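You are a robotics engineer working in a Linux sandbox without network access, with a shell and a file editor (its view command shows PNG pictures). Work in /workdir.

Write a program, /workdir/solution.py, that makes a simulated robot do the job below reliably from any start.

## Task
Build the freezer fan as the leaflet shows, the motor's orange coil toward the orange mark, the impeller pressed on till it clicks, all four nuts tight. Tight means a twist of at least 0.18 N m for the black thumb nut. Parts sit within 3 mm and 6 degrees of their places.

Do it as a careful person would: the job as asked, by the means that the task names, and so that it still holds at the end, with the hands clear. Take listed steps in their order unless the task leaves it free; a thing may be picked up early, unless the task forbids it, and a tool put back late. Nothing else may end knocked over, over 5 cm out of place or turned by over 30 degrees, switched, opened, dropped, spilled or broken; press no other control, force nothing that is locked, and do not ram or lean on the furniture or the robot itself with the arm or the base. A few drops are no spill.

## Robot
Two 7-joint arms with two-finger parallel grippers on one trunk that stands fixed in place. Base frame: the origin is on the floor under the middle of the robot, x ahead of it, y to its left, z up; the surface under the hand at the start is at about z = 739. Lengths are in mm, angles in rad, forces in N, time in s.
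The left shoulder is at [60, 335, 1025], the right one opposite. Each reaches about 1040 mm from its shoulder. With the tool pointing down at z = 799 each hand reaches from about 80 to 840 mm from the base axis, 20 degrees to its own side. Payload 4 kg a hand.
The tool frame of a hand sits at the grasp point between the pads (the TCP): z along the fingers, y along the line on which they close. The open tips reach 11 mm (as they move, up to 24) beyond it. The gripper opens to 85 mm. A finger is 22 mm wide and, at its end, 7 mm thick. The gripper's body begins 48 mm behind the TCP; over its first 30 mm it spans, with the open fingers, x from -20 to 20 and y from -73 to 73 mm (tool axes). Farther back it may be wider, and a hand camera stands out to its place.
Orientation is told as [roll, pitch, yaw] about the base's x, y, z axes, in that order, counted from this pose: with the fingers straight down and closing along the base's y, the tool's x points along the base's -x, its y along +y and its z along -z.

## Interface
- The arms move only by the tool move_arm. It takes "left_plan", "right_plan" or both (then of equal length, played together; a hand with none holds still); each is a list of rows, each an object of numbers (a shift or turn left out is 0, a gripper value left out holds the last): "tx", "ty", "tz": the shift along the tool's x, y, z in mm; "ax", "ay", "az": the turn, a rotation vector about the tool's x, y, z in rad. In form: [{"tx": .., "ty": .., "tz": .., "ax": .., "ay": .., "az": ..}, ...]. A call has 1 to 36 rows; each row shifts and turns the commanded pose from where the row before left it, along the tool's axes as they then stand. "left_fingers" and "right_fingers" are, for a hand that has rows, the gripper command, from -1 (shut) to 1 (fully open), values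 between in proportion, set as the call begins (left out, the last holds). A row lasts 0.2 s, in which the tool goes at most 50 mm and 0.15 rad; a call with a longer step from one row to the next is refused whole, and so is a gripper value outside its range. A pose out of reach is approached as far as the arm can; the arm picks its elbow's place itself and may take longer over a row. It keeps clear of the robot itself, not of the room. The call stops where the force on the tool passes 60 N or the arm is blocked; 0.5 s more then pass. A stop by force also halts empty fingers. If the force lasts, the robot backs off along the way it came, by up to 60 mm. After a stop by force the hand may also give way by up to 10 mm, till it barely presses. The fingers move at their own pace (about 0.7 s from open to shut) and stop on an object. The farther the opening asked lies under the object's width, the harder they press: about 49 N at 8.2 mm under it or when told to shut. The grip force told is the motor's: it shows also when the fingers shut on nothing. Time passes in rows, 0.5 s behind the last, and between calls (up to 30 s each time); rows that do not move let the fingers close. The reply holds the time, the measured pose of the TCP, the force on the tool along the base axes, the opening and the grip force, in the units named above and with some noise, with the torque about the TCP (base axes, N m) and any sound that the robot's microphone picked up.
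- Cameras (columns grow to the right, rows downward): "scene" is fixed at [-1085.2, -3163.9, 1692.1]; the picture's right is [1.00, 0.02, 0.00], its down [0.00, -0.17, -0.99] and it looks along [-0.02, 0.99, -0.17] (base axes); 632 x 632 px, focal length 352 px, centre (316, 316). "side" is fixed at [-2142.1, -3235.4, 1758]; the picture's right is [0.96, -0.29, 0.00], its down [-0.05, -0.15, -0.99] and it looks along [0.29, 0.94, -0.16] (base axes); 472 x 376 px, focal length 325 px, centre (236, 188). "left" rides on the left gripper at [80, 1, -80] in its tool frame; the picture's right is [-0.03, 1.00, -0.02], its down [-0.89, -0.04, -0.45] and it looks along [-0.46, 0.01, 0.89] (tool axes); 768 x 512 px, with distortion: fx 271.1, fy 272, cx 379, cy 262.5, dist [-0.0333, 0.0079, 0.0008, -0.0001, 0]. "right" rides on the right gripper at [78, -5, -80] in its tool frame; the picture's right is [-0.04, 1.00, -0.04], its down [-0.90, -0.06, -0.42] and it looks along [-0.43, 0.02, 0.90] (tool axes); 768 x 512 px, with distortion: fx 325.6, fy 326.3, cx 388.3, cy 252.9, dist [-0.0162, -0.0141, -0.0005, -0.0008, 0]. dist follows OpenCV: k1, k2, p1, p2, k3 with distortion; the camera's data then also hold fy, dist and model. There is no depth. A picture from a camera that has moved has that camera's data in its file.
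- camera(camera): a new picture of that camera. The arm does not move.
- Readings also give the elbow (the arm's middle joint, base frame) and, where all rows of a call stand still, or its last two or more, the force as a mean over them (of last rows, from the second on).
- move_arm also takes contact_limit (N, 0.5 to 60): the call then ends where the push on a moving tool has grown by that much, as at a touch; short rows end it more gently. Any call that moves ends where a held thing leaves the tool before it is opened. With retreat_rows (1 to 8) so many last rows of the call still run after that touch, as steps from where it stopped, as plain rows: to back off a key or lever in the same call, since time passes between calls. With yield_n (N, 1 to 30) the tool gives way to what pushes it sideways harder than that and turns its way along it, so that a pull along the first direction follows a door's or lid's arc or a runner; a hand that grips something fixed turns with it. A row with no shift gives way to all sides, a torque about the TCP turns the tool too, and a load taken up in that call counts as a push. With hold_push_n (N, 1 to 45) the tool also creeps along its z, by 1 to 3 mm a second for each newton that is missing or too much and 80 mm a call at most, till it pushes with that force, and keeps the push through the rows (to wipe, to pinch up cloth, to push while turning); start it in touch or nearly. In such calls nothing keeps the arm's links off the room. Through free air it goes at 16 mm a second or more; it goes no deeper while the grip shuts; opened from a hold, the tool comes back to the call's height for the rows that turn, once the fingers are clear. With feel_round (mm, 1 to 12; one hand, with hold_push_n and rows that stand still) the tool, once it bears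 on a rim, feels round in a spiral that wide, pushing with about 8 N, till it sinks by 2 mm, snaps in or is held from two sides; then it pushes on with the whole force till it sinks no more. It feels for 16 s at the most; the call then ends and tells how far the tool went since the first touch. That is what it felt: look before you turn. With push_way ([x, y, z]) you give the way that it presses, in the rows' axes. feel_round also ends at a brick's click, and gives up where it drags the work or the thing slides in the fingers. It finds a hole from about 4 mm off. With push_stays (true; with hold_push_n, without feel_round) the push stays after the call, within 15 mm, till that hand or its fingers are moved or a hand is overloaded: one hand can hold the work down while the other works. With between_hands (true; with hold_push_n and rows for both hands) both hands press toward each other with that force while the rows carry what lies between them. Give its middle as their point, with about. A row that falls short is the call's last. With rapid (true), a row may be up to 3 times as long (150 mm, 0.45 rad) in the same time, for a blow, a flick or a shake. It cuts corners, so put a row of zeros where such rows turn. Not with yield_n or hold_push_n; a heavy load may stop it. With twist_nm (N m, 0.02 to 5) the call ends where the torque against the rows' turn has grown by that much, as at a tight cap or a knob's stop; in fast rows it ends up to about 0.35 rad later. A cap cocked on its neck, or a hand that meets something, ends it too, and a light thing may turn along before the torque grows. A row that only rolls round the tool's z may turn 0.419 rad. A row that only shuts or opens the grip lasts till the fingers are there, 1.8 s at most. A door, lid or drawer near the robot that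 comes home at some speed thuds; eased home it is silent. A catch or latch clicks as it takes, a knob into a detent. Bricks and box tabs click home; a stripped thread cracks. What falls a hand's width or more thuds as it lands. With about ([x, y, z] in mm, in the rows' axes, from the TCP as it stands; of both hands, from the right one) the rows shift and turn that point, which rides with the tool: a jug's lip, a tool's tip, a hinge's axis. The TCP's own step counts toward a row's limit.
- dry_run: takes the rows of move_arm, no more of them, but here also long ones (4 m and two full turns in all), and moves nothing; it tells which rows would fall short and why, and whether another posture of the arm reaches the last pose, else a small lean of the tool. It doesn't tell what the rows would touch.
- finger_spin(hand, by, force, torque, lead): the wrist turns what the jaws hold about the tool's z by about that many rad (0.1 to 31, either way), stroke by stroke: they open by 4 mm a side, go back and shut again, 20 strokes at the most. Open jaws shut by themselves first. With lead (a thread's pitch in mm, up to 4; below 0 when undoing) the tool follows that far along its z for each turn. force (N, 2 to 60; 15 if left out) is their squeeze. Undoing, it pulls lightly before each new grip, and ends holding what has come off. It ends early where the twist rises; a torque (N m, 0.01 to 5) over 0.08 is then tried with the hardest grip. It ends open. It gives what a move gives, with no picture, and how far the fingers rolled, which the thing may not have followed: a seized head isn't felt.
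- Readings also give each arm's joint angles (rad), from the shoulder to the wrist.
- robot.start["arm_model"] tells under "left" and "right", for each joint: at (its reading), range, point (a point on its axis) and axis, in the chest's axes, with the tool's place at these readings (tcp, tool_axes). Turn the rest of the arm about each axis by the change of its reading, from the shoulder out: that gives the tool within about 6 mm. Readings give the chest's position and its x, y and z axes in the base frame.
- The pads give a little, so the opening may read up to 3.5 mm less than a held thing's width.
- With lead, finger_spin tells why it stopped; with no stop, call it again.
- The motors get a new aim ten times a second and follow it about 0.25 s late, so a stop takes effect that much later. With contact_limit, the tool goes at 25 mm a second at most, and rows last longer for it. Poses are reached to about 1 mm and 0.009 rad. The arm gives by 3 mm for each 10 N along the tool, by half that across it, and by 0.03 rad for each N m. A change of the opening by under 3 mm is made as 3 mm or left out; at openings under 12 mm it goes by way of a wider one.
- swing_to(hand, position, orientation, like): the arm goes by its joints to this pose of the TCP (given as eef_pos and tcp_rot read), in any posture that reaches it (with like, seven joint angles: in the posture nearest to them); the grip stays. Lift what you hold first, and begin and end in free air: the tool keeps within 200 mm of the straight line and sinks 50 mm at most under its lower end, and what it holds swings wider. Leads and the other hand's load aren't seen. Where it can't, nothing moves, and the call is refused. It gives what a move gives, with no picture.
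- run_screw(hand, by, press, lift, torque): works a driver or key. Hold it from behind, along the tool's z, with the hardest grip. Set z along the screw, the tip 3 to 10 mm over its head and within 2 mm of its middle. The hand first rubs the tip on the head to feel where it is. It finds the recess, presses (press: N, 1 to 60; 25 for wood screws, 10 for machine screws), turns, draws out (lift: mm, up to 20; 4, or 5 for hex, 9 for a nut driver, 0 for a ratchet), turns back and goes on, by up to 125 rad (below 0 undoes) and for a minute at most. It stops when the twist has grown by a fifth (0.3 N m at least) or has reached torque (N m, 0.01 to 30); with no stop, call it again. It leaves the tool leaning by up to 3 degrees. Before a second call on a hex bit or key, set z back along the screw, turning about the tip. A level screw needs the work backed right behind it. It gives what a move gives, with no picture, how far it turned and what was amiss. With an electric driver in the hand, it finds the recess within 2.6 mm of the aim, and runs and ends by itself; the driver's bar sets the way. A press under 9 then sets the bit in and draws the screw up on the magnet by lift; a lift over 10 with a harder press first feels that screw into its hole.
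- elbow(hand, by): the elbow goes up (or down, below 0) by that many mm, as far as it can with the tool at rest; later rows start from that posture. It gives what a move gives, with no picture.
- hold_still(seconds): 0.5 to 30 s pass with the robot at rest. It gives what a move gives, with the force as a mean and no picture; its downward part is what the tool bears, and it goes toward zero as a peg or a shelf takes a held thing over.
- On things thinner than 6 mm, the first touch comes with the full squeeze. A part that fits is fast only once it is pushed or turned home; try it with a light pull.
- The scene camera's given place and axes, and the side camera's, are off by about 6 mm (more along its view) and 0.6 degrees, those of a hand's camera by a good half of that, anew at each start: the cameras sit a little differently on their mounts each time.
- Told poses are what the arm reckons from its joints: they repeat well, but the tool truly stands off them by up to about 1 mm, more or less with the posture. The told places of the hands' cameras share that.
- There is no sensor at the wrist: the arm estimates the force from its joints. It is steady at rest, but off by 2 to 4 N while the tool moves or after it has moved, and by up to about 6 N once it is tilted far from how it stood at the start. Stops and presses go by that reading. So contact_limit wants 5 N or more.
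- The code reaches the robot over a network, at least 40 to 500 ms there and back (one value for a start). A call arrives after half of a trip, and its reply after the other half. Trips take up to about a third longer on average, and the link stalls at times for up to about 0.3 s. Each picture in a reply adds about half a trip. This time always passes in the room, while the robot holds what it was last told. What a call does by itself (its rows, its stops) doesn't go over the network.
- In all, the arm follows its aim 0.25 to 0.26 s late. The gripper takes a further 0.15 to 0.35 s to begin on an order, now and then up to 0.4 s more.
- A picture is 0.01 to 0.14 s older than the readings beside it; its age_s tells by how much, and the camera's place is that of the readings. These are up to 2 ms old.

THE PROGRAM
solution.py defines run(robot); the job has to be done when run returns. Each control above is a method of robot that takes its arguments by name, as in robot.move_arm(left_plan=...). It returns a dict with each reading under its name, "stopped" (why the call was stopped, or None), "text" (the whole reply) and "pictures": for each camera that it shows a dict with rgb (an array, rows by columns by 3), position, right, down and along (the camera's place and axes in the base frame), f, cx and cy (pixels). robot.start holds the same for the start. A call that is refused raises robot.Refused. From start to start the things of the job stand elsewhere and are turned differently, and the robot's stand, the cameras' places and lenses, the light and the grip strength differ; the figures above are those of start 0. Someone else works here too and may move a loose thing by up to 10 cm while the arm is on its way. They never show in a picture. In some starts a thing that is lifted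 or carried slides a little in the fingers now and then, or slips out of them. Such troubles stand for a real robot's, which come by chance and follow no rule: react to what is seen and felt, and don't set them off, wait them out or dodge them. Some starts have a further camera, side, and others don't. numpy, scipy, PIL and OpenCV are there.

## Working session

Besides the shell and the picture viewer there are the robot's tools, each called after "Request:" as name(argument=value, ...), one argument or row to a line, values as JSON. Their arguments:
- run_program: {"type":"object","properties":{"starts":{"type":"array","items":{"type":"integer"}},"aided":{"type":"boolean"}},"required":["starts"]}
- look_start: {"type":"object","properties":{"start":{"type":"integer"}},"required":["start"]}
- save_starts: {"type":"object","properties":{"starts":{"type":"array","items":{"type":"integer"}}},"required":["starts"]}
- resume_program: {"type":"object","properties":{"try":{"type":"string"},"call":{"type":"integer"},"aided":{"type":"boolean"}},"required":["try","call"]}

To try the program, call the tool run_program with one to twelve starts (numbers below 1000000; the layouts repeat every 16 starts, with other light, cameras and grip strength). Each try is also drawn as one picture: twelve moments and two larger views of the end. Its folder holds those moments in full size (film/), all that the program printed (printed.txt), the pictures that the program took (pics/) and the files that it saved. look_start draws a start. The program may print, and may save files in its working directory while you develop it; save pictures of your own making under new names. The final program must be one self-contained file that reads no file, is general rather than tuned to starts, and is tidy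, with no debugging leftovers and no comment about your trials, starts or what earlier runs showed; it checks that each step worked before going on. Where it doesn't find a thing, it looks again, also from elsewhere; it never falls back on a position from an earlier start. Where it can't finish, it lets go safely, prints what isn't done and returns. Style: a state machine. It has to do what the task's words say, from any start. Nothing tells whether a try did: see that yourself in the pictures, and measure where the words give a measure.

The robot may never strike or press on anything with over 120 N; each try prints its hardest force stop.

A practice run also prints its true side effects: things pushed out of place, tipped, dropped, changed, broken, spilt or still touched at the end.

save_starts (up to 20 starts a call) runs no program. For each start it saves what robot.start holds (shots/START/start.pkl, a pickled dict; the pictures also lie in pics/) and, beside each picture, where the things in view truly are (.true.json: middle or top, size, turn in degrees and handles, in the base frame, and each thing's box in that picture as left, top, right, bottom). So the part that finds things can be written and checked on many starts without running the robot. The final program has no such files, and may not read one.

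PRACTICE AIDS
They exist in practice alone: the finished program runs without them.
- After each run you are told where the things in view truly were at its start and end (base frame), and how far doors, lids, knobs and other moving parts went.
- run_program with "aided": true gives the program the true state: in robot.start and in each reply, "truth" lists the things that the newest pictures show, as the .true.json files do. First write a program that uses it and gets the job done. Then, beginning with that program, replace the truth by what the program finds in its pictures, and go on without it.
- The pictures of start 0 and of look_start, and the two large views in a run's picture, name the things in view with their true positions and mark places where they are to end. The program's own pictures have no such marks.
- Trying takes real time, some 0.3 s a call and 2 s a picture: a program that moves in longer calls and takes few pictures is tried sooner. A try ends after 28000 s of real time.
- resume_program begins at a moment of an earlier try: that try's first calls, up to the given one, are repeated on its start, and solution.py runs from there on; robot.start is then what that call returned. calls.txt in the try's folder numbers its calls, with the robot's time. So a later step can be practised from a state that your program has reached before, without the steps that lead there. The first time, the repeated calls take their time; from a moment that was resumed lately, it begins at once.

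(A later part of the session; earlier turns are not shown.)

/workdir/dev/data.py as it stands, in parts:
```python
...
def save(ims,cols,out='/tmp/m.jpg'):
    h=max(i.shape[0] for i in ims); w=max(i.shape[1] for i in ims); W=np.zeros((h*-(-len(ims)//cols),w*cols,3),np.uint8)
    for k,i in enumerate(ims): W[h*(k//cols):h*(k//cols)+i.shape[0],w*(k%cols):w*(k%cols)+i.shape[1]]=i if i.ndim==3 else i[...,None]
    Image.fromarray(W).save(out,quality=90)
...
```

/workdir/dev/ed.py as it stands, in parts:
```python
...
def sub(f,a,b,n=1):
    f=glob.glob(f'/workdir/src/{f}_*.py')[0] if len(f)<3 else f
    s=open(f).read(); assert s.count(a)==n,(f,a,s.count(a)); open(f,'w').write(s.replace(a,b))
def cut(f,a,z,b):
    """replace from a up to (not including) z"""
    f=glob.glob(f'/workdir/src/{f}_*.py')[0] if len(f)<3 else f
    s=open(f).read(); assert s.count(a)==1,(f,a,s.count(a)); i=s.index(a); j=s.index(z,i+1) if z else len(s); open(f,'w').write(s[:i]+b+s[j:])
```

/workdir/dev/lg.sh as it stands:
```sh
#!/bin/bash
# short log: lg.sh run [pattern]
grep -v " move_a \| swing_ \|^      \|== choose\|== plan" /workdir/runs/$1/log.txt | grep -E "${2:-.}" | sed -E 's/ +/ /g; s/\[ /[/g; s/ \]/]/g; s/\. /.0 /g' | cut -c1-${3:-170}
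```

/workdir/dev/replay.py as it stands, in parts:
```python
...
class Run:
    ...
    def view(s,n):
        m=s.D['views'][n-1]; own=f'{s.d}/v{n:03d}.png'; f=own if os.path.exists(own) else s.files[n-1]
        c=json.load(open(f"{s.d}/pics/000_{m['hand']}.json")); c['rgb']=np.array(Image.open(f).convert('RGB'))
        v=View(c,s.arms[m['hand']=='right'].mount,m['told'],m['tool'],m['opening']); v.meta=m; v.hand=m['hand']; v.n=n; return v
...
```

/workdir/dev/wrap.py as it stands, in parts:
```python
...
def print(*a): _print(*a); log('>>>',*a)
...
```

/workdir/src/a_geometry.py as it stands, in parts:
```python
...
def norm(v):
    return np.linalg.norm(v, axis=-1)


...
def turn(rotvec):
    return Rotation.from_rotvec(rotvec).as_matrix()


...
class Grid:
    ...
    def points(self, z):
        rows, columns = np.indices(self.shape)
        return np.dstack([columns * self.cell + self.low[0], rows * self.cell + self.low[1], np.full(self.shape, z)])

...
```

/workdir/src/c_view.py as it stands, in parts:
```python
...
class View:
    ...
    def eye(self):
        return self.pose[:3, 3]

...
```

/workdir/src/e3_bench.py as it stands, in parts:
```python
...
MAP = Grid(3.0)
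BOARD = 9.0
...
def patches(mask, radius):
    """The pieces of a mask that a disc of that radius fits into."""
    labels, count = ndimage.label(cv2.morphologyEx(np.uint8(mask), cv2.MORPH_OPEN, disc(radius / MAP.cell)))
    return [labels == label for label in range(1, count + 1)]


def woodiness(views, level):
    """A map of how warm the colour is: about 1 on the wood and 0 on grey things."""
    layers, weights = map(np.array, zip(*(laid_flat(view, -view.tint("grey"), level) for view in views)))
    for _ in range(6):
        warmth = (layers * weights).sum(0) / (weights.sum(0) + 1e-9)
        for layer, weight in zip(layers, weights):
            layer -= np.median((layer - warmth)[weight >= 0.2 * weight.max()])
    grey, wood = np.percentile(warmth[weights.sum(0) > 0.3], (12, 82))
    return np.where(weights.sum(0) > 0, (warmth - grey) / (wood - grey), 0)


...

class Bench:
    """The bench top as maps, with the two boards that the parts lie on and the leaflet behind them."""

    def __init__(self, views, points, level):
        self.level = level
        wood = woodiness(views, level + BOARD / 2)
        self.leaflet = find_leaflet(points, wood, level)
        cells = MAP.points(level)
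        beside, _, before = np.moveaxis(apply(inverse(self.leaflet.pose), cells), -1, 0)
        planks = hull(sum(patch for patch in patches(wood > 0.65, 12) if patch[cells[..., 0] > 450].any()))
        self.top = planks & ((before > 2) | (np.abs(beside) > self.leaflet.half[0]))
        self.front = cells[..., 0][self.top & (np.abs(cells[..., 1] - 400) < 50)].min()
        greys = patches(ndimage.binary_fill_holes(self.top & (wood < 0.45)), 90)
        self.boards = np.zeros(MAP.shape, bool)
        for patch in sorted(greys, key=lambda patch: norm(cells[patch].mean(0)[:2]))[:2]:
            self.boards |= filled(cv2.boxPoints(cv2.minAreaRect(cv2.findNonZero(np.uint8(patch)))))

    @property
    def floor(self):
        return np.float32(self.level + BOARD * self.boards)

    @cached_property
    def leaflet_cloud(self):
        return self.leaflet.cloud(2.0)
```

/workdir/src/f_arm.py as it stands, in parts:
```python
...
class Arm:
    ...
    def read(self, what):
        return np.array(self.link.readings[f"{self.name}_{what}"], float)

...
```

View /tmp/m.jpg

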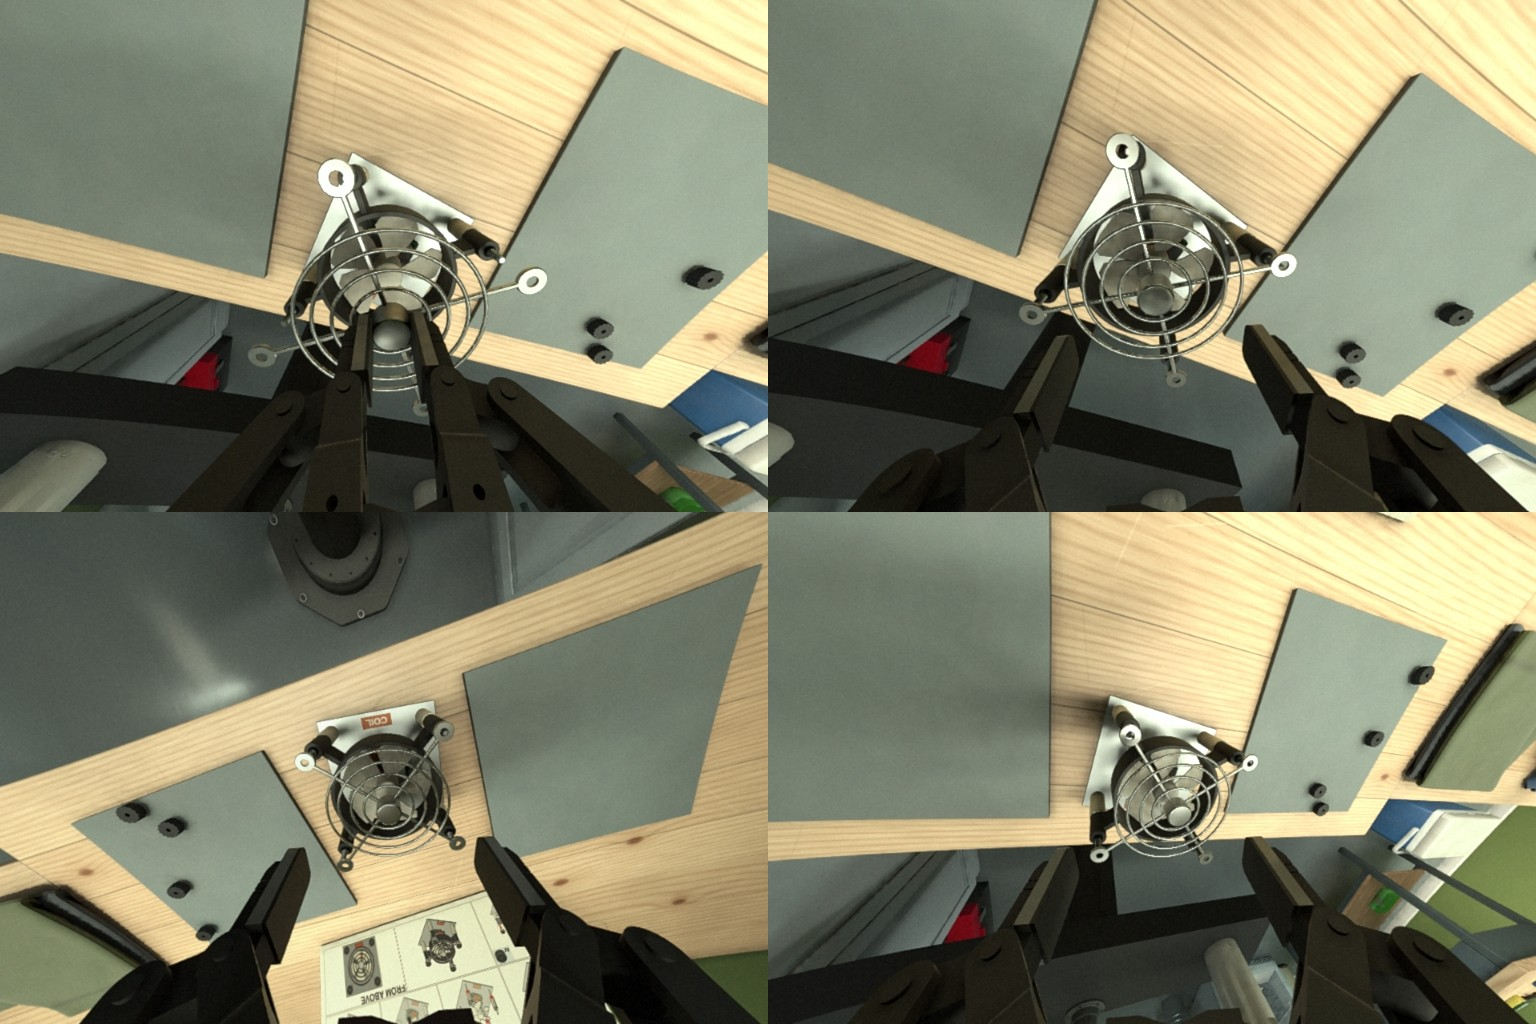

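```bash
cd /workdir && ls -d runs/01[3-7]* | wc -l; grep -H ">>>.*\(left the\|closed to\)" runs/01[3-7]*/log.txt | cut -c1-170; echo; dev/lg.sh 017_start168 '>>>|map_bench' 200 | head -40; cat dev/map.py
```

```text
22
runs/015_start164/log.txt:[142 p58] >>> set_down: the left arm stopped on its way: stopped in row 5 (left hand): the held thing left the tool; the commanded pose is now t
runs/015_start166/log.txt:[607 p228] >>> recover: the right arm stopped on its way: stopped in row 14 (right hand): the held thing left the tool; the commanded pose is no
runs/015_start175/log.txt:[232 p90] >>> bring: the right arm stopped on its way: stopped in row 13 (right hand): the held thing left the tool; the commanded pose is now t
runs/017_start164/log.txt:[379 p141] >>> bring: the right arm stopped on its way: stopped in row 9 (right hand): the held thing left the tool; the commanded pose is now t
runs/017_start164/log.txt:[409 p154] >>> bring: the right arm stopped on its way: stopped in row 4 (right hand): the held thing left the tool; the commanded pose is now t
runs/017_start169/log.txt:[460 p175] >>> bring: the right arm stopped on its way: stopped in row 4 (right hand): the held thing left the tool; the commanded pose is now t
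runs/017_start171/log.txt:[95 p41] >>> slide: the fingers closed to 45.2 mm on a width of 54.3 mm
runs/017_start171/log.txt:[107 p45] >>> slide: the fingers closed to 45.2 mm on a width of 54.3 mm

[30 p12] map_bench: level 731.8 front 516.0 boards 190494 leaflet [991.04 10.32 874.62] [222.24 157.06 2.] room (np.float64(536.0), np.float64(451.0)) (2.9s)
[67 p30] map_bench: level 726.7 front 519.0 boards 189864 leaflet [1001.99 11.53 864.5] [224.44 158.69 2.] room (np.float64(539.0), np.float64(451.0)) (6.1s)
[88 p40] >>> base plate and 13 parts found
[102 p43] >>> slide: the fan is still too far off
[122 p50] >>> fan pulled within reach
[147 p59] >>> cushion fitted
[171 p68] >>> motor fitted
[196 p77] >>> drip ring fitted
[221 p86] >>> impeller fitted
[233 p89] >>> impeller clicked
[261 p99] >>> spacer fitted
[287 p109] >>> spacer fitted
[314 p119] >>> spacer fitted
[341 p129] >>> spacer fitted
[367 p139] >>> shroud fitted
[392 p148] >>> guard fitted
[416 p157] >>> nut fitted
[440 p166] >>> nut fitted
[465 p175] >>> nut fitted
[503 p193] >>> search: no nut was found
[548 p214] >>> search: no nut was found
[592 p235] >>> search: no nut was found
[636 p256] >>> search: no nut was found
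[680 p277] >>> search: no nut was found
[724 p298] >>> search: no nut was found
[768 p319] >>> search: no nut was found
[776 p322] >>> Not done: 1 x nut not fitted, 4 x nut not tight
exec(open('/workdir/dev/replay.py').read())
def mapimg(R,S=None,extra=()):
    S=S or R.scene(); G=Grid(1.5); P=G.points(R.bench.level+BOARD); tot=np.zeros((*G.shape,3)); W=np.zeros(G.shape)+1e-12
    for n in range(1,31):
        v=R.view(n); w=v.shows(P)*((v.eye[2]-P[...,2])/norm(P-v.eye))**14; tot+=sample(v.rgb,v.project(P))*w[...,None]; W+=w
    im=np.uint8(tot/W[...,None])
    for m,c in((R.bench.boards,(255,0,255)),(R.bench.top,(0,0,255)),(footprint([*S.others(),*extra]),(0,255,0))):
        cs_,_=cv2.findContours(np.uint8(m),cv2.RETR_EXTERNAL,cv2.CHAIN_APPROX_SIMPLE); cv2.drawContours(im,[k*2 for k in cs_],-1,c,1)
    return np.ascontiguousarray(np.rot90(im[::-1])[90:-90,60:-60])
if __name__=='__main__': save([mapimg(Run(d)) for d in sys.argv[1:]],2 if len(sys.argv)>2 else 1)
```

```bash
cd /workdir && cat src/h_space.py src/i_grasp.py
```

```text
# ------------------------------------------------------------------------------------- free space


class Terrain:
    """The height of whatever stands on the bench. What keeps above it can also come and go straight up."""
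    grid = Grid(1.5)

    def __init__(self, floor, clouds):
        self.maps = {0: np.float32(floor)[MAP.index(self.grid.points(0))]}
        for cloud in clouds:
            np.maximum.at(self.maps[0], self.grid.index(cloud), cloud[:, 2].astype(np.float32))

    def widened(self, margin):
        if margin not in self.maps:
            step = min(margin, 6)
            self.maps[margin] = cv2.dilate(self.widened(margin - step), disc(step / self.grid.cell))
        return self.maps[margin]

    def depth(self, poses, cloud, margin):
        """For each pose, how far the cloud dips into the terrain when that is widened by the margin."""
        heights, depths = self.widened(margin), [np.zeros(0)]
        cloud = np.c_[cloud, np.ones(len(cloud))].astype(np.float32)
        for first in range(0, len(poses), 200):
            points = cloud @ np.asarray(poses[first:first + 200], np.float32)[:, :3].transpose(0, 2, 1)
            depths.append((heights[self.grid.index(points)] - points[..., 2]).max(1))
        return np.concatenate(depths)


@cache
def hand_cloud(opening):
    """Points on the fingers, the gripper's body, the cameras and the wrist, in the tool's frame."""
    body = [block(16, 18, -100, -66, (80, 0)), block(30, 10, -140, -85, (60, 0)), block(45, 48, -185, -130, (35, 0)),
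            tube(48, -WRIST_TO_TCP - 40, -150)]
    solids = finger_solids(opening) + [solid.grown(4.0) for solid in body]
    return np.vstack([solid.cloud(4.0) if solid.pose[2, 3] > tip_reach(opening) - 30 else
                      solid.grown(2.0).cloud(7.0 if solid.pose[2, 3] > -100 else 20.0) for solid in solids])


def at_height(pose, z):
    return raised(pose, z - pose[2, 3])


def overpass(arm, start, goal, terrain, cloud, step):
    """Poses that go up, over all that is in the way with room to spare, and down to the goal."""
    poses = np.array([start, *arm.route(start, goal, step)])
    needed = poses[:, 2, 3] + terrain.depth(poses, cloud, 18) + 14
    gone = norm(poses[:, :2, 3] - start[:2, 3]) + 4.0 * np.arange(len(poses))
    needed = (needed - 0.4 * np.maximum(np.abs(gone - gone[:, None]) - 1.5 * step, 0)).max(1)
    needed = np.minimum(np.maximum.accumulate(needed), np.maximum.accumulate(needed[::-1])[::-1])
    poses[:, 2, 3] = np.maximum(poses[:, 2, 3], needed)
    rise, sink = [[poses[end]] * 2 * int(poses[end, 2, 3] > pose[2, 3] + 1) for end, pose in ((0, start), (-1, goal))]
    return [*rise, *poses[1:], *sink[1:], goal]


def travel(arm, goal, terrain, load=None, opening=None):
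    """Takes the hand, and the load given in its frame, over the terrain; the fingers move once it is clear."""
    clouds = [hand_cloud(round(width)) for width in {arm.opening, arm.opening if opening is None else opening}]
    step = 25.0 if load else 45.0
    poses = overpass(arm, arm.aim, goal, terrain, np.vstack(clouds + ([load.cloud[::3]] if load else [])), 0.85 * step)
    if opening is not None and norm(poses[0][:2, 3] - arm.aim[:2, 3]) < 0.1 and abs(opening - arm.opening) > 3:
        arm.move(poses[0], step=step)
    arm.move(*poses, step=step, opening=opening)


LEANS = [np.zeros(3)] + [polar(size, angle) for size in (0.22, 0.45, 0.7) for angle in np.arange(10) * TAU / 10]
SIGHT = turn(-Y * 0.38) @ Z


def stances(arm, position):
    return np.array([arm.stance(position, roll, lean) for roll in np.linspace(0.8, TAU - 0.8, 13) for lean in LEANS])


def eased(arm, pose, lift=0.0):
    """The pose, with its lean changed no more than it takes for the arm to reach it."""
    roll, lean = arm.roll_and_lean(pose)
    poses = np.array([arm.stance(pose[:3, 3], roll, lean + 0.6 * change) for change in LEANS])
    return poses[arm.reaches(poses, lift).argmax()]


def lean_of(poses):
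    return np.arccos(-poses[..., 2, 2].clip(-1, 1))


def outlook(arm, target, distance, terrain, earlier=()):
    """A free pose that shows the target clear of the open fingers, from another side than the earlier views."""
    ranges = distance + np.array([0, 30, 70, 120, 200])
    poses = np.repeat(stances(arm, target), len(ranges), 0)
    ranges, sights = np.resize(ranges, len(poses)), poses[:, :3, :3] @ SIGHT
    poses[:, :3, 3] = target - ranges[:, None] * sights - poses[:, :3, :3] @ arm.camera[:3, 3]
    free = arm.reaches(poses, 30)
    free[free] = terrain.depth(poses[free], hand_cloud(WIDE_OPEN)[::3], 18) < -15
    if not free.any():
        return None
    cost = (3 * np.maximum(np.arccos(-sights[:, 2]) - 0.5, 0) + 0.3 * lean_of(poses) + ranges / 90
            + 0.15 * norm(rotvec_of(inverse(arm.aim) @ poses)) + norm(poses[:, :3, 3] - arm.aim[:3, 3]) / 1500)
    if earlier:
        cost -= 2.5 * np.minimum(np.min([norm(sights - unit(target - view.eye)) for view in earlier], 0), 0.75)
    return poses[np.where(free, cost, np.inf).argmin()]


HAND_BALLS = np.array([(0, 0, 10, 30), (0, 20, -25, 30), (0, -20, -25, 30), (0, 32, -55, 36), (0, -32, -55, 36),
                       (0, 0, -85, 48), (0, 0, -120, 52), (0, 0, -170, 62), (0, 0, -235, 60), (0, 0, -310, 65),
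                       (80, 0, -85, 32), (55, 0, -150, 55)])


def balls(arm, poses):
    """For each pose, balls that cover the hand and the forearm: their middles and radii."""
    wrist, shares = wrist_of(poses)[:, None], np.linspace(0.2, 1, 5)[:, None]
    hand = HAND_BALLS[:, :3] @ poses[:, :3, :3].transpose(0, 2, 1) + poses[:, None, :3, 3]
    middles = np.hstack([hand, wrist + shares * (arm.posture(poses).elbow[:, None] - wrist)])
    return middles, np.broadcast_to(np.r_[HAND_BALLS[:, 3], 55 + 50 * shares[:, 0]], middles.shape[:2])


def clearances(arm, poses, other_arm, other_poses):
    """For each pose of one arm, the gap to the other arm in the nearest of its poses."""
    middles, radii = balls(other_arm, other_poses)
    return np.array([(norm(own[:, None, None] - middles) - size[:, None, None] - radii).min()
                     for own, size in zip(*balls(arm, poses))])


# ------------------------------------------------------------------------------------------ grasps

INSETS = {8.0: 0.0, 4.5: 0.15, 3.0: 0.6, 1.7: 1.5}  # how far a pinch lies in from the pads' tips, and its cost
SHIFTS = {0.0: 0.0, 4.0: 0.25, -4.0: 0.25, 7.5: 0.8, -7.5: 0.8}  # how far it lies off the pads' middle
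STEEPEST_LEAN = 1.12
CARRY_COST = 3.0

Holds = namedtuple("Holds", "tools widths costs")


@cache
def holds_of(model):
    """All ways to hold a part: the tool's poses in the part's frame, the widths there and the costs."""
    found = []
    for (middle, axis, width, reluctance), side in itertools.product(model.pinches, (1, -1)):
        hand = np.vstack([hand_cloud(round(width + gap)) for gap in (3, SLACK)])
        ahead = X if abs(axis[2]) > 0.9 else -Z
        for angle, inset in itertools.product(np.arange(ROUND) * TAU / ROUND, INSETS):
            fingers = turn(axis * angle) @ ahead
            pinch = pose_of(middle, np.c_[np.cross(side * axis, fingers), side * axis, fingers])
            tools = [pinch @ pose_of((shift, 0, inset - tip_reach(width))) for shift in SHIFTS]
            near = hand[model.distance(apply(tools[0], hand)) < 8]
            found += [(tool, width, reluctance + INSETS[inset] + cost) for tool, cost in zip(tools, SHIFTS.values())
                      if (model.distance(apply(tool, near)) > 0).all()]
    return Holds(*map(np.array, zip(*found)))


@cache
def gripping_cloud(width):
    """The room that the hand takes while it closes on a thing; the corners of the finger tips come first."""
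    tips = np.c_[corners_of(11, width / 2 + 4), np.full(4, tip_reach(width))]
    closed = hand_cloud(width)
    return np.vstack([tips, closed[closed[:, 2] > 10], hand_cloud(width + SLACK)])


class Site:
    """A pose of a part, and for each arm and hold the ways to have the hand there."""

    def __init__(self, part, terrain, arms, lift=90.0, lean_cost=1.0, turns=None):
        self.part, self.terrain, self.holds, self.checked = part, terrain, holds_of(part.model), set()
        self.bases = part.pose @ (part.model.turns if turns is None else turns)
        upward = np.einsum("ti,hij->htj", self.bases[:, 2, :3], self.holds.tools[:, :3, :3])
        hold, base = np.nonzero((upward[..., 2] < -np.cos(STEEPEST_LEAN)) & (np.abs(upward[..., 1]) < 0.22))
        tools = self.bases[base] @ self.holds.tools[hold]
        cost = lean_cost * lean_of(tools) + 4 * np.abs(tools[:, 2, 1])
        for width in np.unique(self.holds.widths):
            alike = self.holds.widths[hold] == width
            cost[alike] += np.where(terrain.depth(tools[alike], gripping_cloud(round(width))[:4], 0) > -1, np.inf, 0)
        hold, base, tools, cost = (values[np.isfinite(cost)] for values in (hold, base, tools, cost))
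        self.costs = {}
        for arm in arms:
            posture = arm.posture(tools)
            strain = 0.03 * posture.twist ** 2 + np.abs(posture.stretch - 520) / 1000 + 2 * np.maximum(0.6 - posture.bend, 0)
            self.costs[arm] = np.full(upward.shape[:2], np.inf, np.float32)
            self.costs[arm][hold, base] = np.where(arm.reaches(tools, lift), cost + strain, np.inf)
        self.least = {arm: costs.min(1) for arm, costs in self.costs.items()}

    def check(self, hold):
        """Adds to a hold's costs what the whole hand meets in the terrain; this is slow, so it waits till needed."""
        if hold not in self.checked:
            self.checked.add(hold)
            open_ways = np.isfinite([costs[hold] for costs in self.costs.values()]).any(0)
            tools, cloud = self.bases[open_ways] @ self.holds.tools[hold], gripping_cloud(round(self.holds.widths[hold]))
            extra = sum(np.where(self.terrain.depth(tools, cloud, margin) > -1, cost, 0)
                        for margin, cost in ((1.5, np.inf), (4.5, 0.8), (12, 0.25)))
            for arm, costs in self.costs.items():
                costs[hold, open_ways] += extra
                self.least[arm][hold] = costs[hold].min()

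    def base(self, arm, hold):
        """The one of the part's like poses in which the arm has that hold most easily."""
        return self.bases[self.costs[arm][hold].argmin()]


@dataclass
class Carry:
    """One move of a part in one grip; `load` is the part in the tool's frame."""
    arm: Arm
    load: Part
    width: float
    origin: np.ndarray
    target: np.ndarray
    cost: float
    to_seat: bool = False

    def tool_at(self, pose, above=0.0):
        return raised(pose @ inverse(self.load.pose), above)

    @property
    def held(self):
        return self.load.moved(self.arm.pose)

    @property
    def way_left(self):
        return self.held.middle[2] - Part(self.load.model, self.target).middle[2]


def best_carry(source, target, bias):
    """The cheapest carry between two sites, or None; `bias` gives further costs of each arm's holds."""
    holds, arms = source.holds, list(bias)
    while True:
        totals = np.array([holds.costs + bias[arm] + source.least[arm] + target.least[arm] for arm in arms])
        side, hold = np.unravel_index(totals.argmin(), totals.shape)
        if np.isinf(totals.min()):
            return None
        if hold in source.checked and hold in target.checked:
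            arm, load = arms[side], Part(source.part.model, inverse(holds.tools[hold]))
            return Carry(arm, load, holds.widths[hold], source.base(arm, hold), target.base(arm, hold), totals.min())
        source.check(hold)
        target.check(hold)


def first_carry(source, stopovers, seats, bias):
    """The first carry of the cheapest chain from the source to a seat, or None."""
    sites, carries = [source, *stopovers, *seats], {}
    first_seat = len(sites) - len(seats)
    costs = np.full((len(sites), len(sites)), np.inf)
    for a, b in itertools.product(range(first_seat), range(1, len(sites))):
        costs[a, b] = CARRY_COST + min((source.holds.costs + sites[a].least[arm] + sites[b].least[arm]).min() for arm in bias)
    while True:
        totals, before = dijkstra(costs, indices=0, return_predecessors=True)
        chain = [first_seat + int(totals[first_seat:].argmin())]
        if np.isinf(totals[chain[0]]):
            return None
        while chain[0]:
            chain.insert(0, int(before[chain[0]]))
        unchecked = [leg for leg in itertools.pairwise(chain) if leg not in carries]
        if not unchecked:
            return replace(carries[0, chain[1]], to_seat=len(chain) == 2)
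        for a, b in unchecked:
            carries[a, b] = best_carry(sites[a], sites[b], bias)
            costs[a, b] = CARRY_COST + carries[a, b].cost if carries[a, b] else np.inf
```

```bash
cd /workdir && python dev/map.py 017_start168 017_start160 017_start171 017_start165; grep -n -B3 -A3 "nut" runs/017_start168/printed.txt | tail -5; ls runs/017_start168
```

```text
21:search: no nut was found
22:search: no nut was found
23:search: no nut was found
24:search: no nut was found
25:Not done: 1 x nut not fitted, 4 x nut not tight
calls.txt
film
film.png
log.txt
pics
printed.txt
solution.py
state.pkl
```

View /tmp/m.jpg

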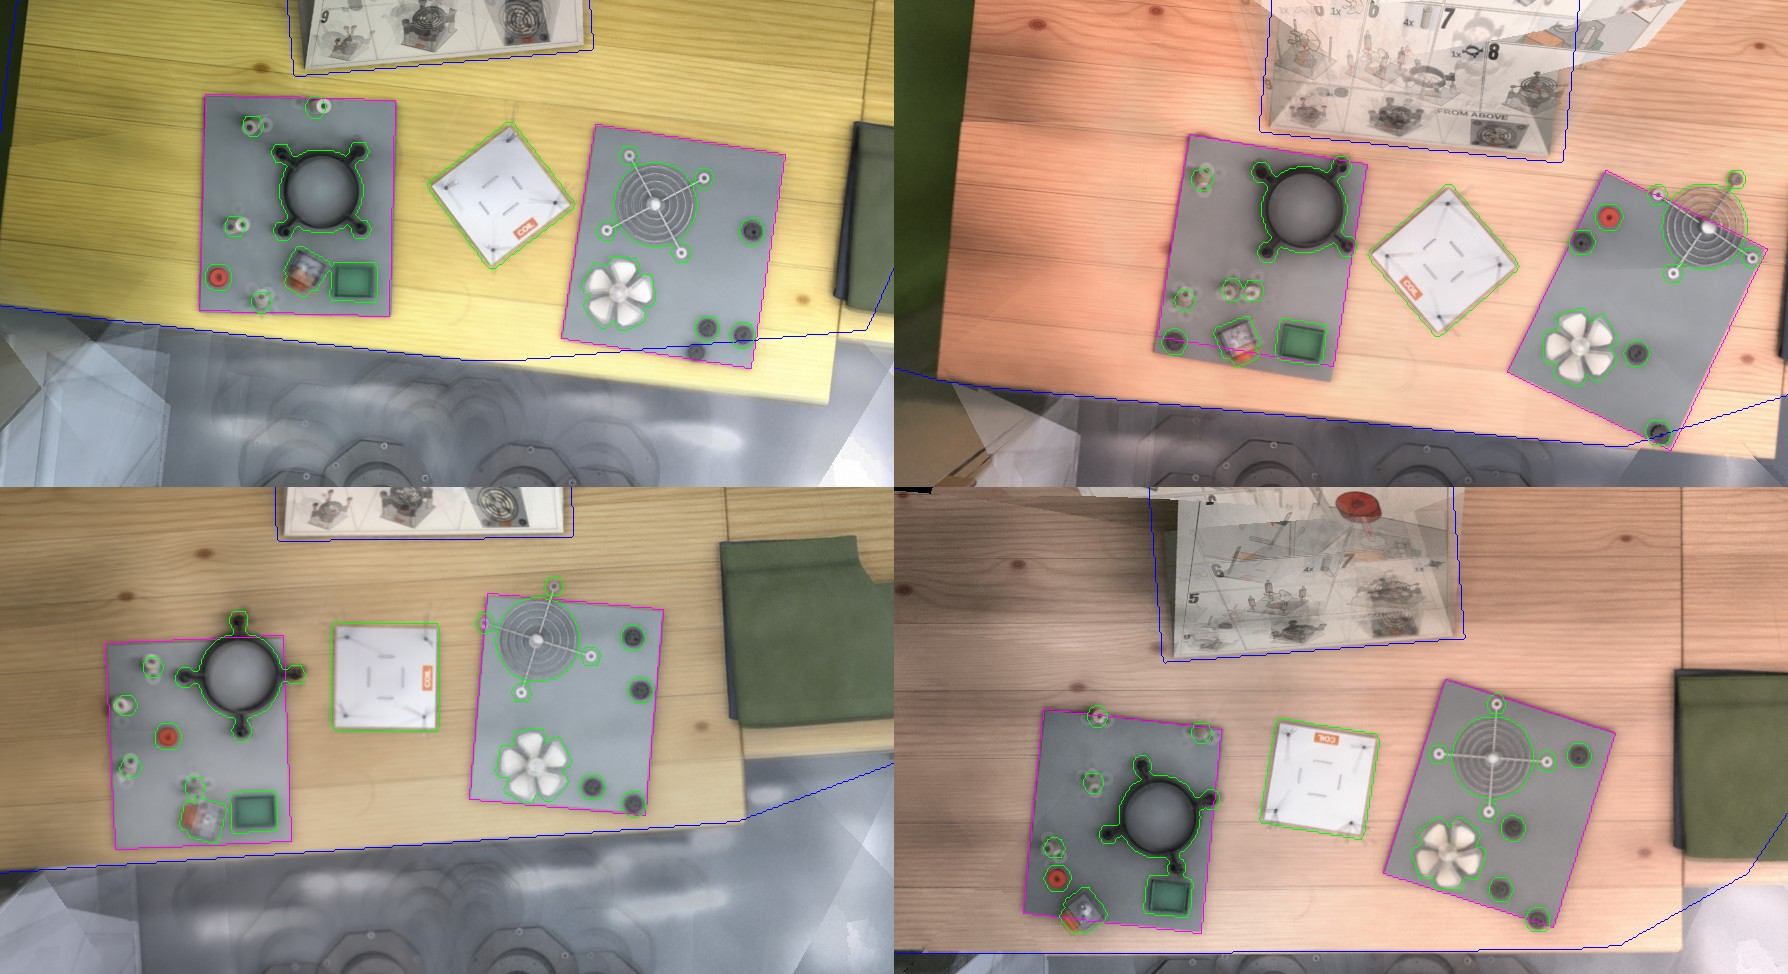

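```bash
cd /workdir && sed -n '/^class Grid/,/^$/p;/def points/,/^$/p;/def index/,/^$/p' src/*.py; grep -n -A12 "def tint" src/c_view.py; grep -n -B1 -A4 "^TINTS\|^COLOUR" src/*.py; cat > /tmp/w.py <<'E'
exec(open('/workdir/dev/replay.py').read())
W={}
for d in sorted(glob.glob('/workdir/runs/01[57]_*')):
    try: R=Run(d)
    except Exception as e: print(d,e); continue
    V=[R.view(n) for n in range(1,31)]
    W[os.path.basename(d)]=(woodiness(V,R.bench.level+BOARD/2),R.bench.top,R.bench.boards)
pickle.dump(W,open('/tmp/wood.pkl','wb'))
ims=[]
for k,(w,top,b) in W.items():
    im=np.repeat(np.uint8(np.clip(60+110*w,0,255))[...,None],3,2).copy()
    for m,c in((b,(255,0,255)),(top,(0,0,255))):
        cs_,_=cv2.findContours(np.uint8(m),cv2.RETR_EXTERNAL,cv2.CHAIN_APPROX_SIMPLE); cv2.drawContours(im,cs_,-1,c,1)
    im=np.ascontiguousarray(np.rot90(im[::-1])); cv2.putText(im,k,(3,12),0,.45,(255,255,0),1); ims.append(im)
save(ims,4)
E
python /tmp/w.py
```

```text
class Grid:
    """Square cells over the ground that the arms can reach; rows run along y, columns along x."""
    cell: float
    low: tuple = (150.0, -760.0)
    high: tuple = (1150.0, 760.0)

    def points(self, z):
        rows, columns = np.indices(self.shape)
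        return np.dstack([columns * self.cell + self.low[0], rows * self.cell + self.low[1], np.full(self.shape, z)])

    def index(self, points):
        return tuple(np.clip(((points[..., axis] - self.low[axis]) / self.cell + 0.5).astype(np.int32), 0, size - 1)
                     for axis, size in zip((1, 0), self.shape))

91:    def tint(self, colour):
92-        """How much of a colour each pixel has; only differences within a picture mean anything."""
93-        red, green, blue = cv2.split(np.log(blur(self.rgb, 0.7) + 15))
94-        if colour == "wiry":
95-            return 5 * blur(np.minimum(np.abs(green - blur(green, 2.5)), 0.12), 4)
96-        return {"white": blue, "black": -green, "green": green - np.maximum(red, blue), "orange": red - green,
97-                "grey": blue - red}[colour]
98-
99-    def edges_across(self, pixels, normals, span):
100-        """The edges met along each normal: their offsets in pixels and their clearness (0 where there is none)."""
101-        offsets = np.arange(-span, span + 0.1, 0.5)
102-        spots = pixels[:, None] + normals[:, None] * offsets[:, None]
103-        across, down = (sample(slope, spots) for slope in self.slopes)
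/workdir/runs/015_start160 [Errno 2] No such file or directory: '/workdir/runs/015_start160/state.pkl'
/workdir/runs/015_start165 [Errno 2] No such file or directory: '/workdir/runs/015_start165/state.pkl'
```

View /tmp/m.jpg

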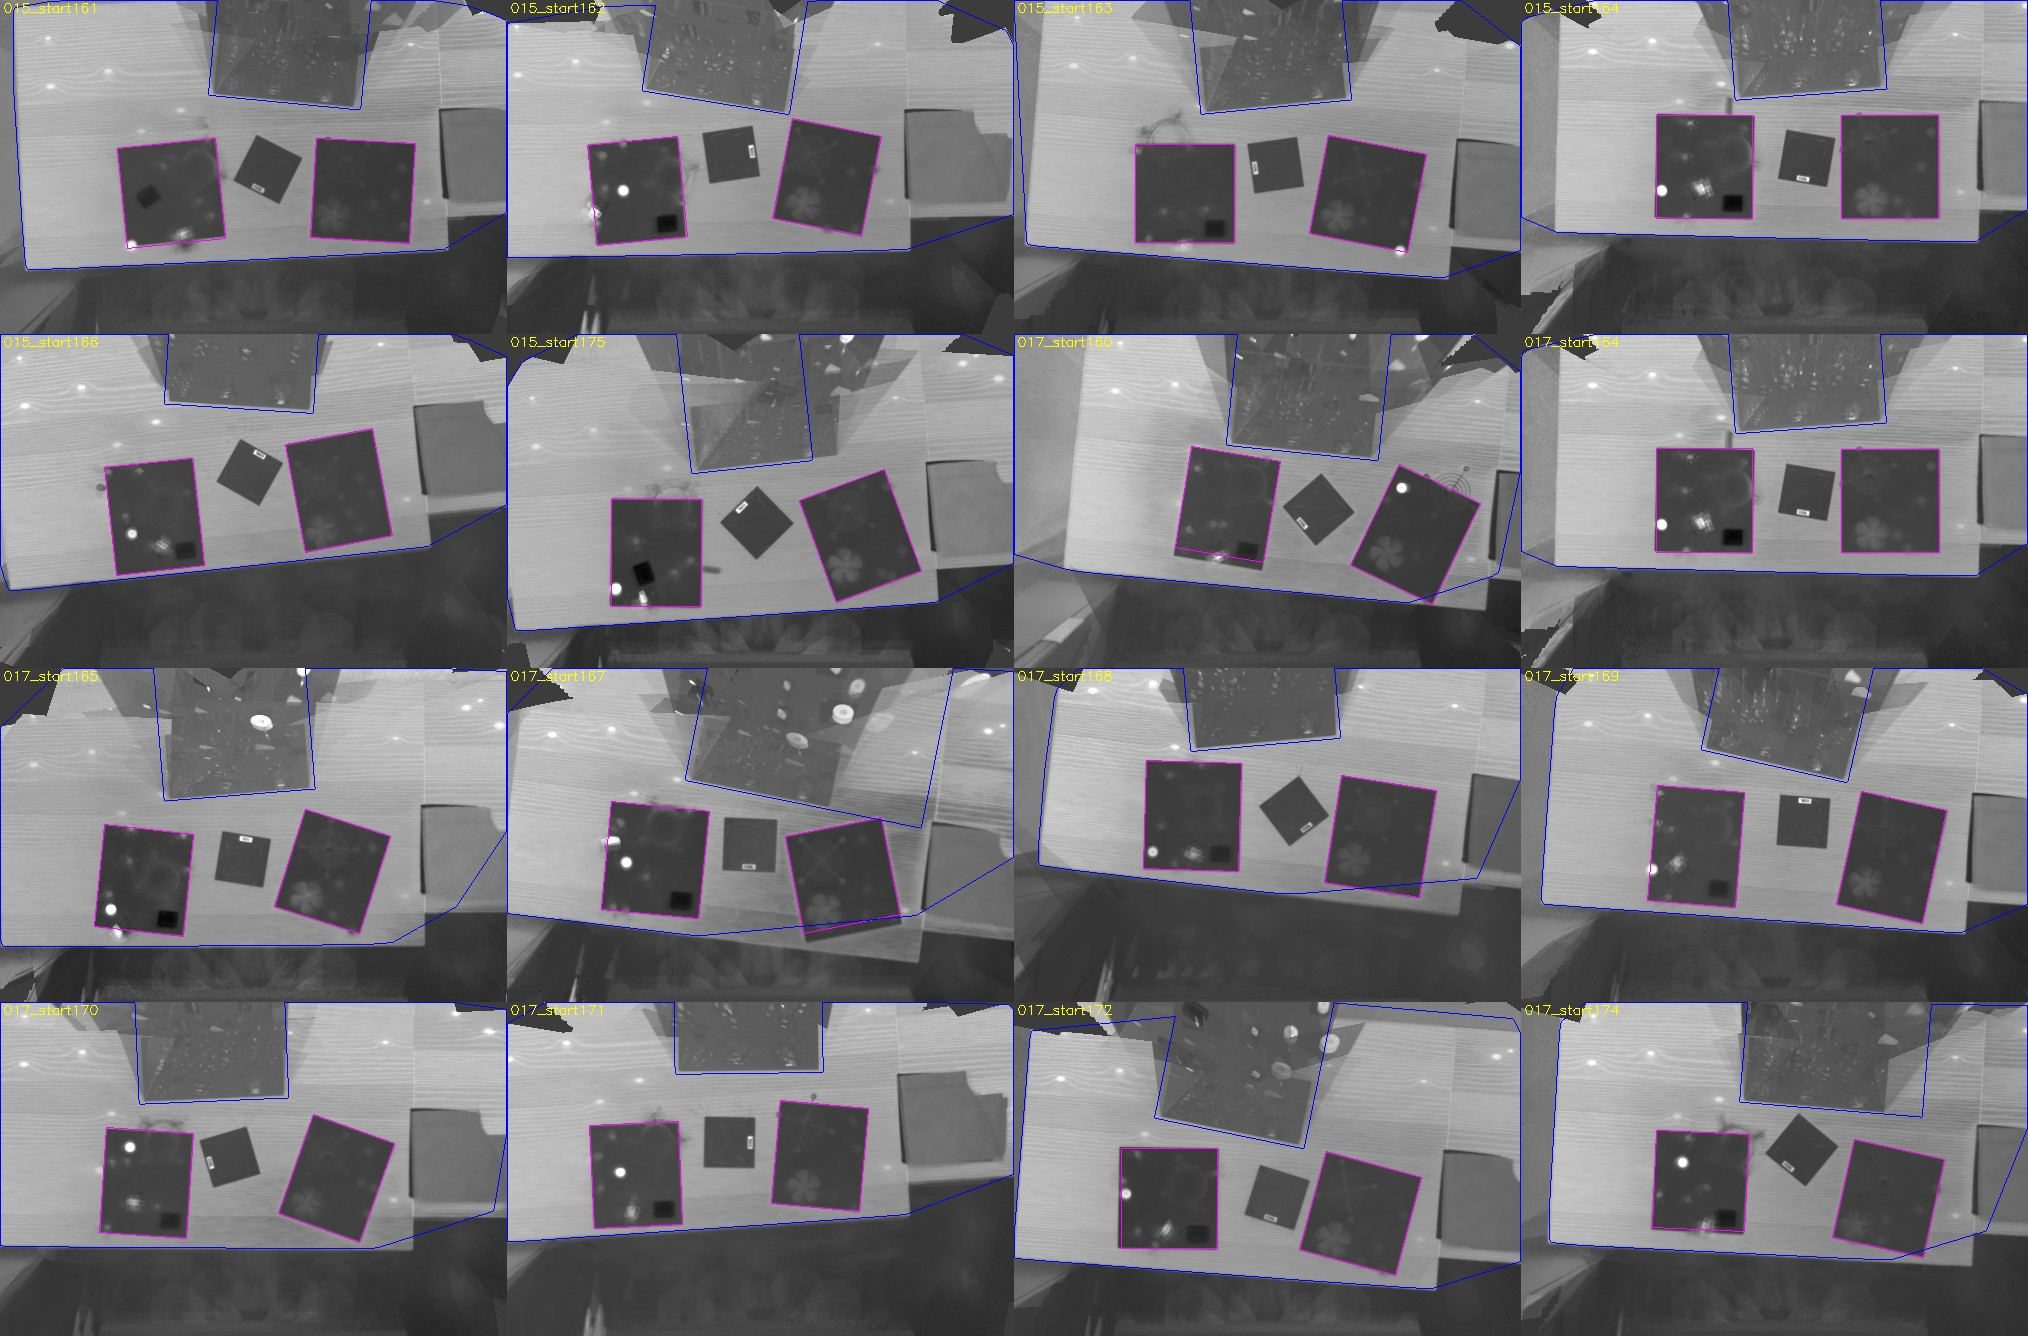

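```bash
cd /workdir && cat dev/ed.py; ls dev; cat > /tmp/e.py <<'E'
exec(open('dev/ed.py').read())
sub('e3','''    """A map of how warm the colour is: about 1 on the wood and 0 on grey things."""''','''    """A map of how warm the colour is: 0 on grey things, and about 1 on the wood, also where glare pales it."""''')
sub('e3','''    return np.where(weights.sum(0) > 0, (warmth - grey) / (wood - grey), 0)
''','''    warmth, usual = np.where(weights.sum(0) > 0, (warmth - grey) / (wood - grey), 0), 0.6
    x, y, _ = np.moveaxis(MAP.points(0) / 1000, -1, 0)
    terms = np.dstack([np.ones(MAP.shape), x, y, x * y])
    for _ in range(4):
        bare = (np.abs(warmth / usual - 1.2) < 0.6) & (weights.sum(0) > 0.3)
        usual = np.clip(terms @ np.linalg.lstsq(terms[bare], warmth[bare], rcond=None)[0], 0.45, 1.2)
    return warmth / usual
''')
sub('e3','''class Bench:''','''def board_around(patch, grey):
    """The rectangle around a patch, with each side moved out for as long as it runs mostly over grey."""
    middle, size, angle = cv2.minAreaRect(cv2.findNonZero(np.uint8(patch)))
    local = (np.dstack(np.indices(MAP.shape)[::-1]) - middle) @ turn(Z * np.radians(angle))[:2, :2]
    beyond = np.dstack([local, -local]) - np.tile(size, 2) / 2
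    for side in list(range(4)) * 15:
        strip = (beyond[..., side] > 0) & (beyond - np.eye(4)[side] <= 0).all(-1)
        beyond[..., side] -= grey[strip].sum() > 0.6 * strip.sum()
    return (beyond <= 0).all(-1)


class Bench:''')
cut('e3','''        greys = patches(''','''
    @property
    def floor''','''        grey = ndimage.binary_fill_holes(self.top & (wood < 0.45))
        self.boards = np.zeros(MAP.shape, bool)
        for patch in sorted(patches(grey, 90), key=lambda patch: norm(cells[patch].mean(0)[:2]))[:2]:
            self.boards |= board_around(patch, grey)
''')
E
python /tmp/e.py; tail -28 src/e3_bench.py; cat dev/t_bench.py 2>/dev/null; cat src/e1_stereo.py
```

```text
import glob
def sub(f,a,b,n=1):
    f=glob.glob(f'/workdir/src/{f}_*.py')[0] if len(f)<3 else f
    s=open(f).read(); assert s.count(a)==n,(f,a,s.count(a)); open(f,'w').write(s.replace(a,b))
def cut(f,a,z,b):
    """replace from a up to (not including) z"""
    f=glob.glob(f'/workdir/src/{f}_*.py')[0] if len(f)<3 else f
    s=open(f).read(); assert s.count(a)==1,(f,a,s.count(a)); i=s.index(a); j=s.index(z,i+1) if z else len(s); open(f,'w').write(s[:i]+b+s[j:])
ba0.py
ba1.py
base0.py
build.sh
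cam0.py
collect.py
data.py
dense0.py
dims.py
dims2.py
ed.py
exp1.py
exp2.py
exp3.py
exp4.py
expbase.py
fits.pkl
geo0.py
geoviews.pkl
head.py
ins.py
lg.sh
log.py
map.py
mont.py
mounts.pkl
points.pkl
rbuild.sh
replay.py
resume.py
seg.sh
show.sh
t_find.py
t_ident.py
t_plan.py
t_tight.py
wrap.py


class Bench:
    """The bench top as maps, with the two boards that the parts lie on and the leaflet behind them."""

    def __init__(self, views, points, level):
        self.level = level
        wood = woodiness(views, level + BOARD / 2)
        self.leaflet = find_leaflet(points, wood, level)
        cells = MAP.points(level)
        beside, _, before = np.moveaxis(apply(inverse(self.leaflet.pose), cells), -1, 0)
        planks = hull(sum(patch for patch in patches(wood > 0.65, 12) if patch[cells[..., 0] > 450].any()))
        self.top = planks & ((before > 2) | (np.abs(beside) > self.leaflet.half[0]))
        self.front = cells[..., 0][self.top & (np.abs(cells[..., 1] - 400) < 50)].min()
        grey = ndimage.binary_fill_holes(self.top & (wood < 0.45))
        self.boards = np.zeros(MAP.shape, bool)
        for patch in sorted(patches(grey, 90), key=lambda patch: norm(cells[patch].mean(0)[:2]))[:2]:
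            self.boards |= board_around(patch, grey)

    @property
    def floor(self):
        return np.float32(self.level + BOARD * self.boards)

    @cached_property
    def leaflet_cloud(self):
        return self.leaflet.cloud(2.0)


# ------------------------------------------------------------------------- calibration by features


def features(view):
    """SIFT features of a picture: their rays and descriptors."""
    grey = blur(cv2.cvtColor(view.rgb, cv2.COLOR_RGB2GRAY), 0.5)
    even = np.uint8(np.clip(128 * (grey + 10) / (blur(grey, 25) + 10), 0, 255))
    spots, codes = cv2.SIFT_create(1500, contrastThreshold=0.01).detectAndCompute(even, cv2.erode(view.unhidden, disc(8)))
    rays = view.rays([spot.pt for spot in spots])
    central = norm(rays[:, :2]) < 1.3
    return unit(rays[central]), np.sqrt(codes / codes.sum(1, keepdims=True))[central]


def meeting(poses_a, rays_a, poses_b, rays_b):
    """Where pairs of rays come closest, and by what angle they miss each other."""
    a, b = (np.einsum("...ij,...j->...i", pose[..., :3, :3], ray) for pose, ray in ((poses_a, rays_a), (poses_b, rays_b)))
    base, across = poses_b[..., :3, 3] - poses_a[..., :3, 3], np.cross(a, b)
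    reach = (np.cross(base, b) * across).sum(1) / ((across ** 2).sum(1) + 1e-12)
    miss = (base * across).sum(1) / np.hypot(norm(np.cross(base, a)), norm(np.cross(base, b)))
    return poses_a[..., :3, 3] + a * reach[:, None], np.where((reach > 40) & (norm(across) > 0.1), miss, 1.0)


def calibrate(views):
    """Finds the mount's error from features that one camera's views share, and gives these features' places."""
    found, pairs = [features(view) for view in views], []
    for (a, (rays_a, codes_a)), (b, (rays_b, codes_b)) in itertools.combinations(zip(views, found), 2):
        unlike = 1 - codes_a @ codes_b.T
        nearest, second = np.partition(unlike, 1, axis=1)[:, :2].T
        partners = rays_b[unlike.argmin(1)]
        points, miss = meeting(a.pose, rays_a, b.pose, partners)
        good = np.flatnonzero((nearest < 0.55 * second) & (np.abs(miss) < 0.03) & (points[:, 2] > 680))
        pairs += [(a.told, rays_a[k], b.told, partners[k], min(1, 40 / len(good))) for k in good]
    if len(pairs) < 30:
        raise Setback("too few features to calibrate a camera")
    told_a, rays_a, told_b, rays_b, weights = map(np.array, zip(*pairs))

    def met(numbers):
        error = pose_of(4 * numbers[:3], turn(0.008 * numbers[3:]))
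        return error, *meeting(told_a @ error, rays_a, told_b @ error, rays_b)

    def misfit(numbers, usual):
        miss = met(numbers)[2]
        return np.r_[np.sign(miss) * np.sqrt(0.3 * weights * np.log1p((miss / usual) ** 2)), numbers]

    best = np.zeros(6)
    for usual in (0.008, 0.002):
        best = least_squares(misfit, best, args=(usual,)).x
    views[0].mount.error, points, miss = met(best)
    return points[np.abs(miss) < 0.003]
```

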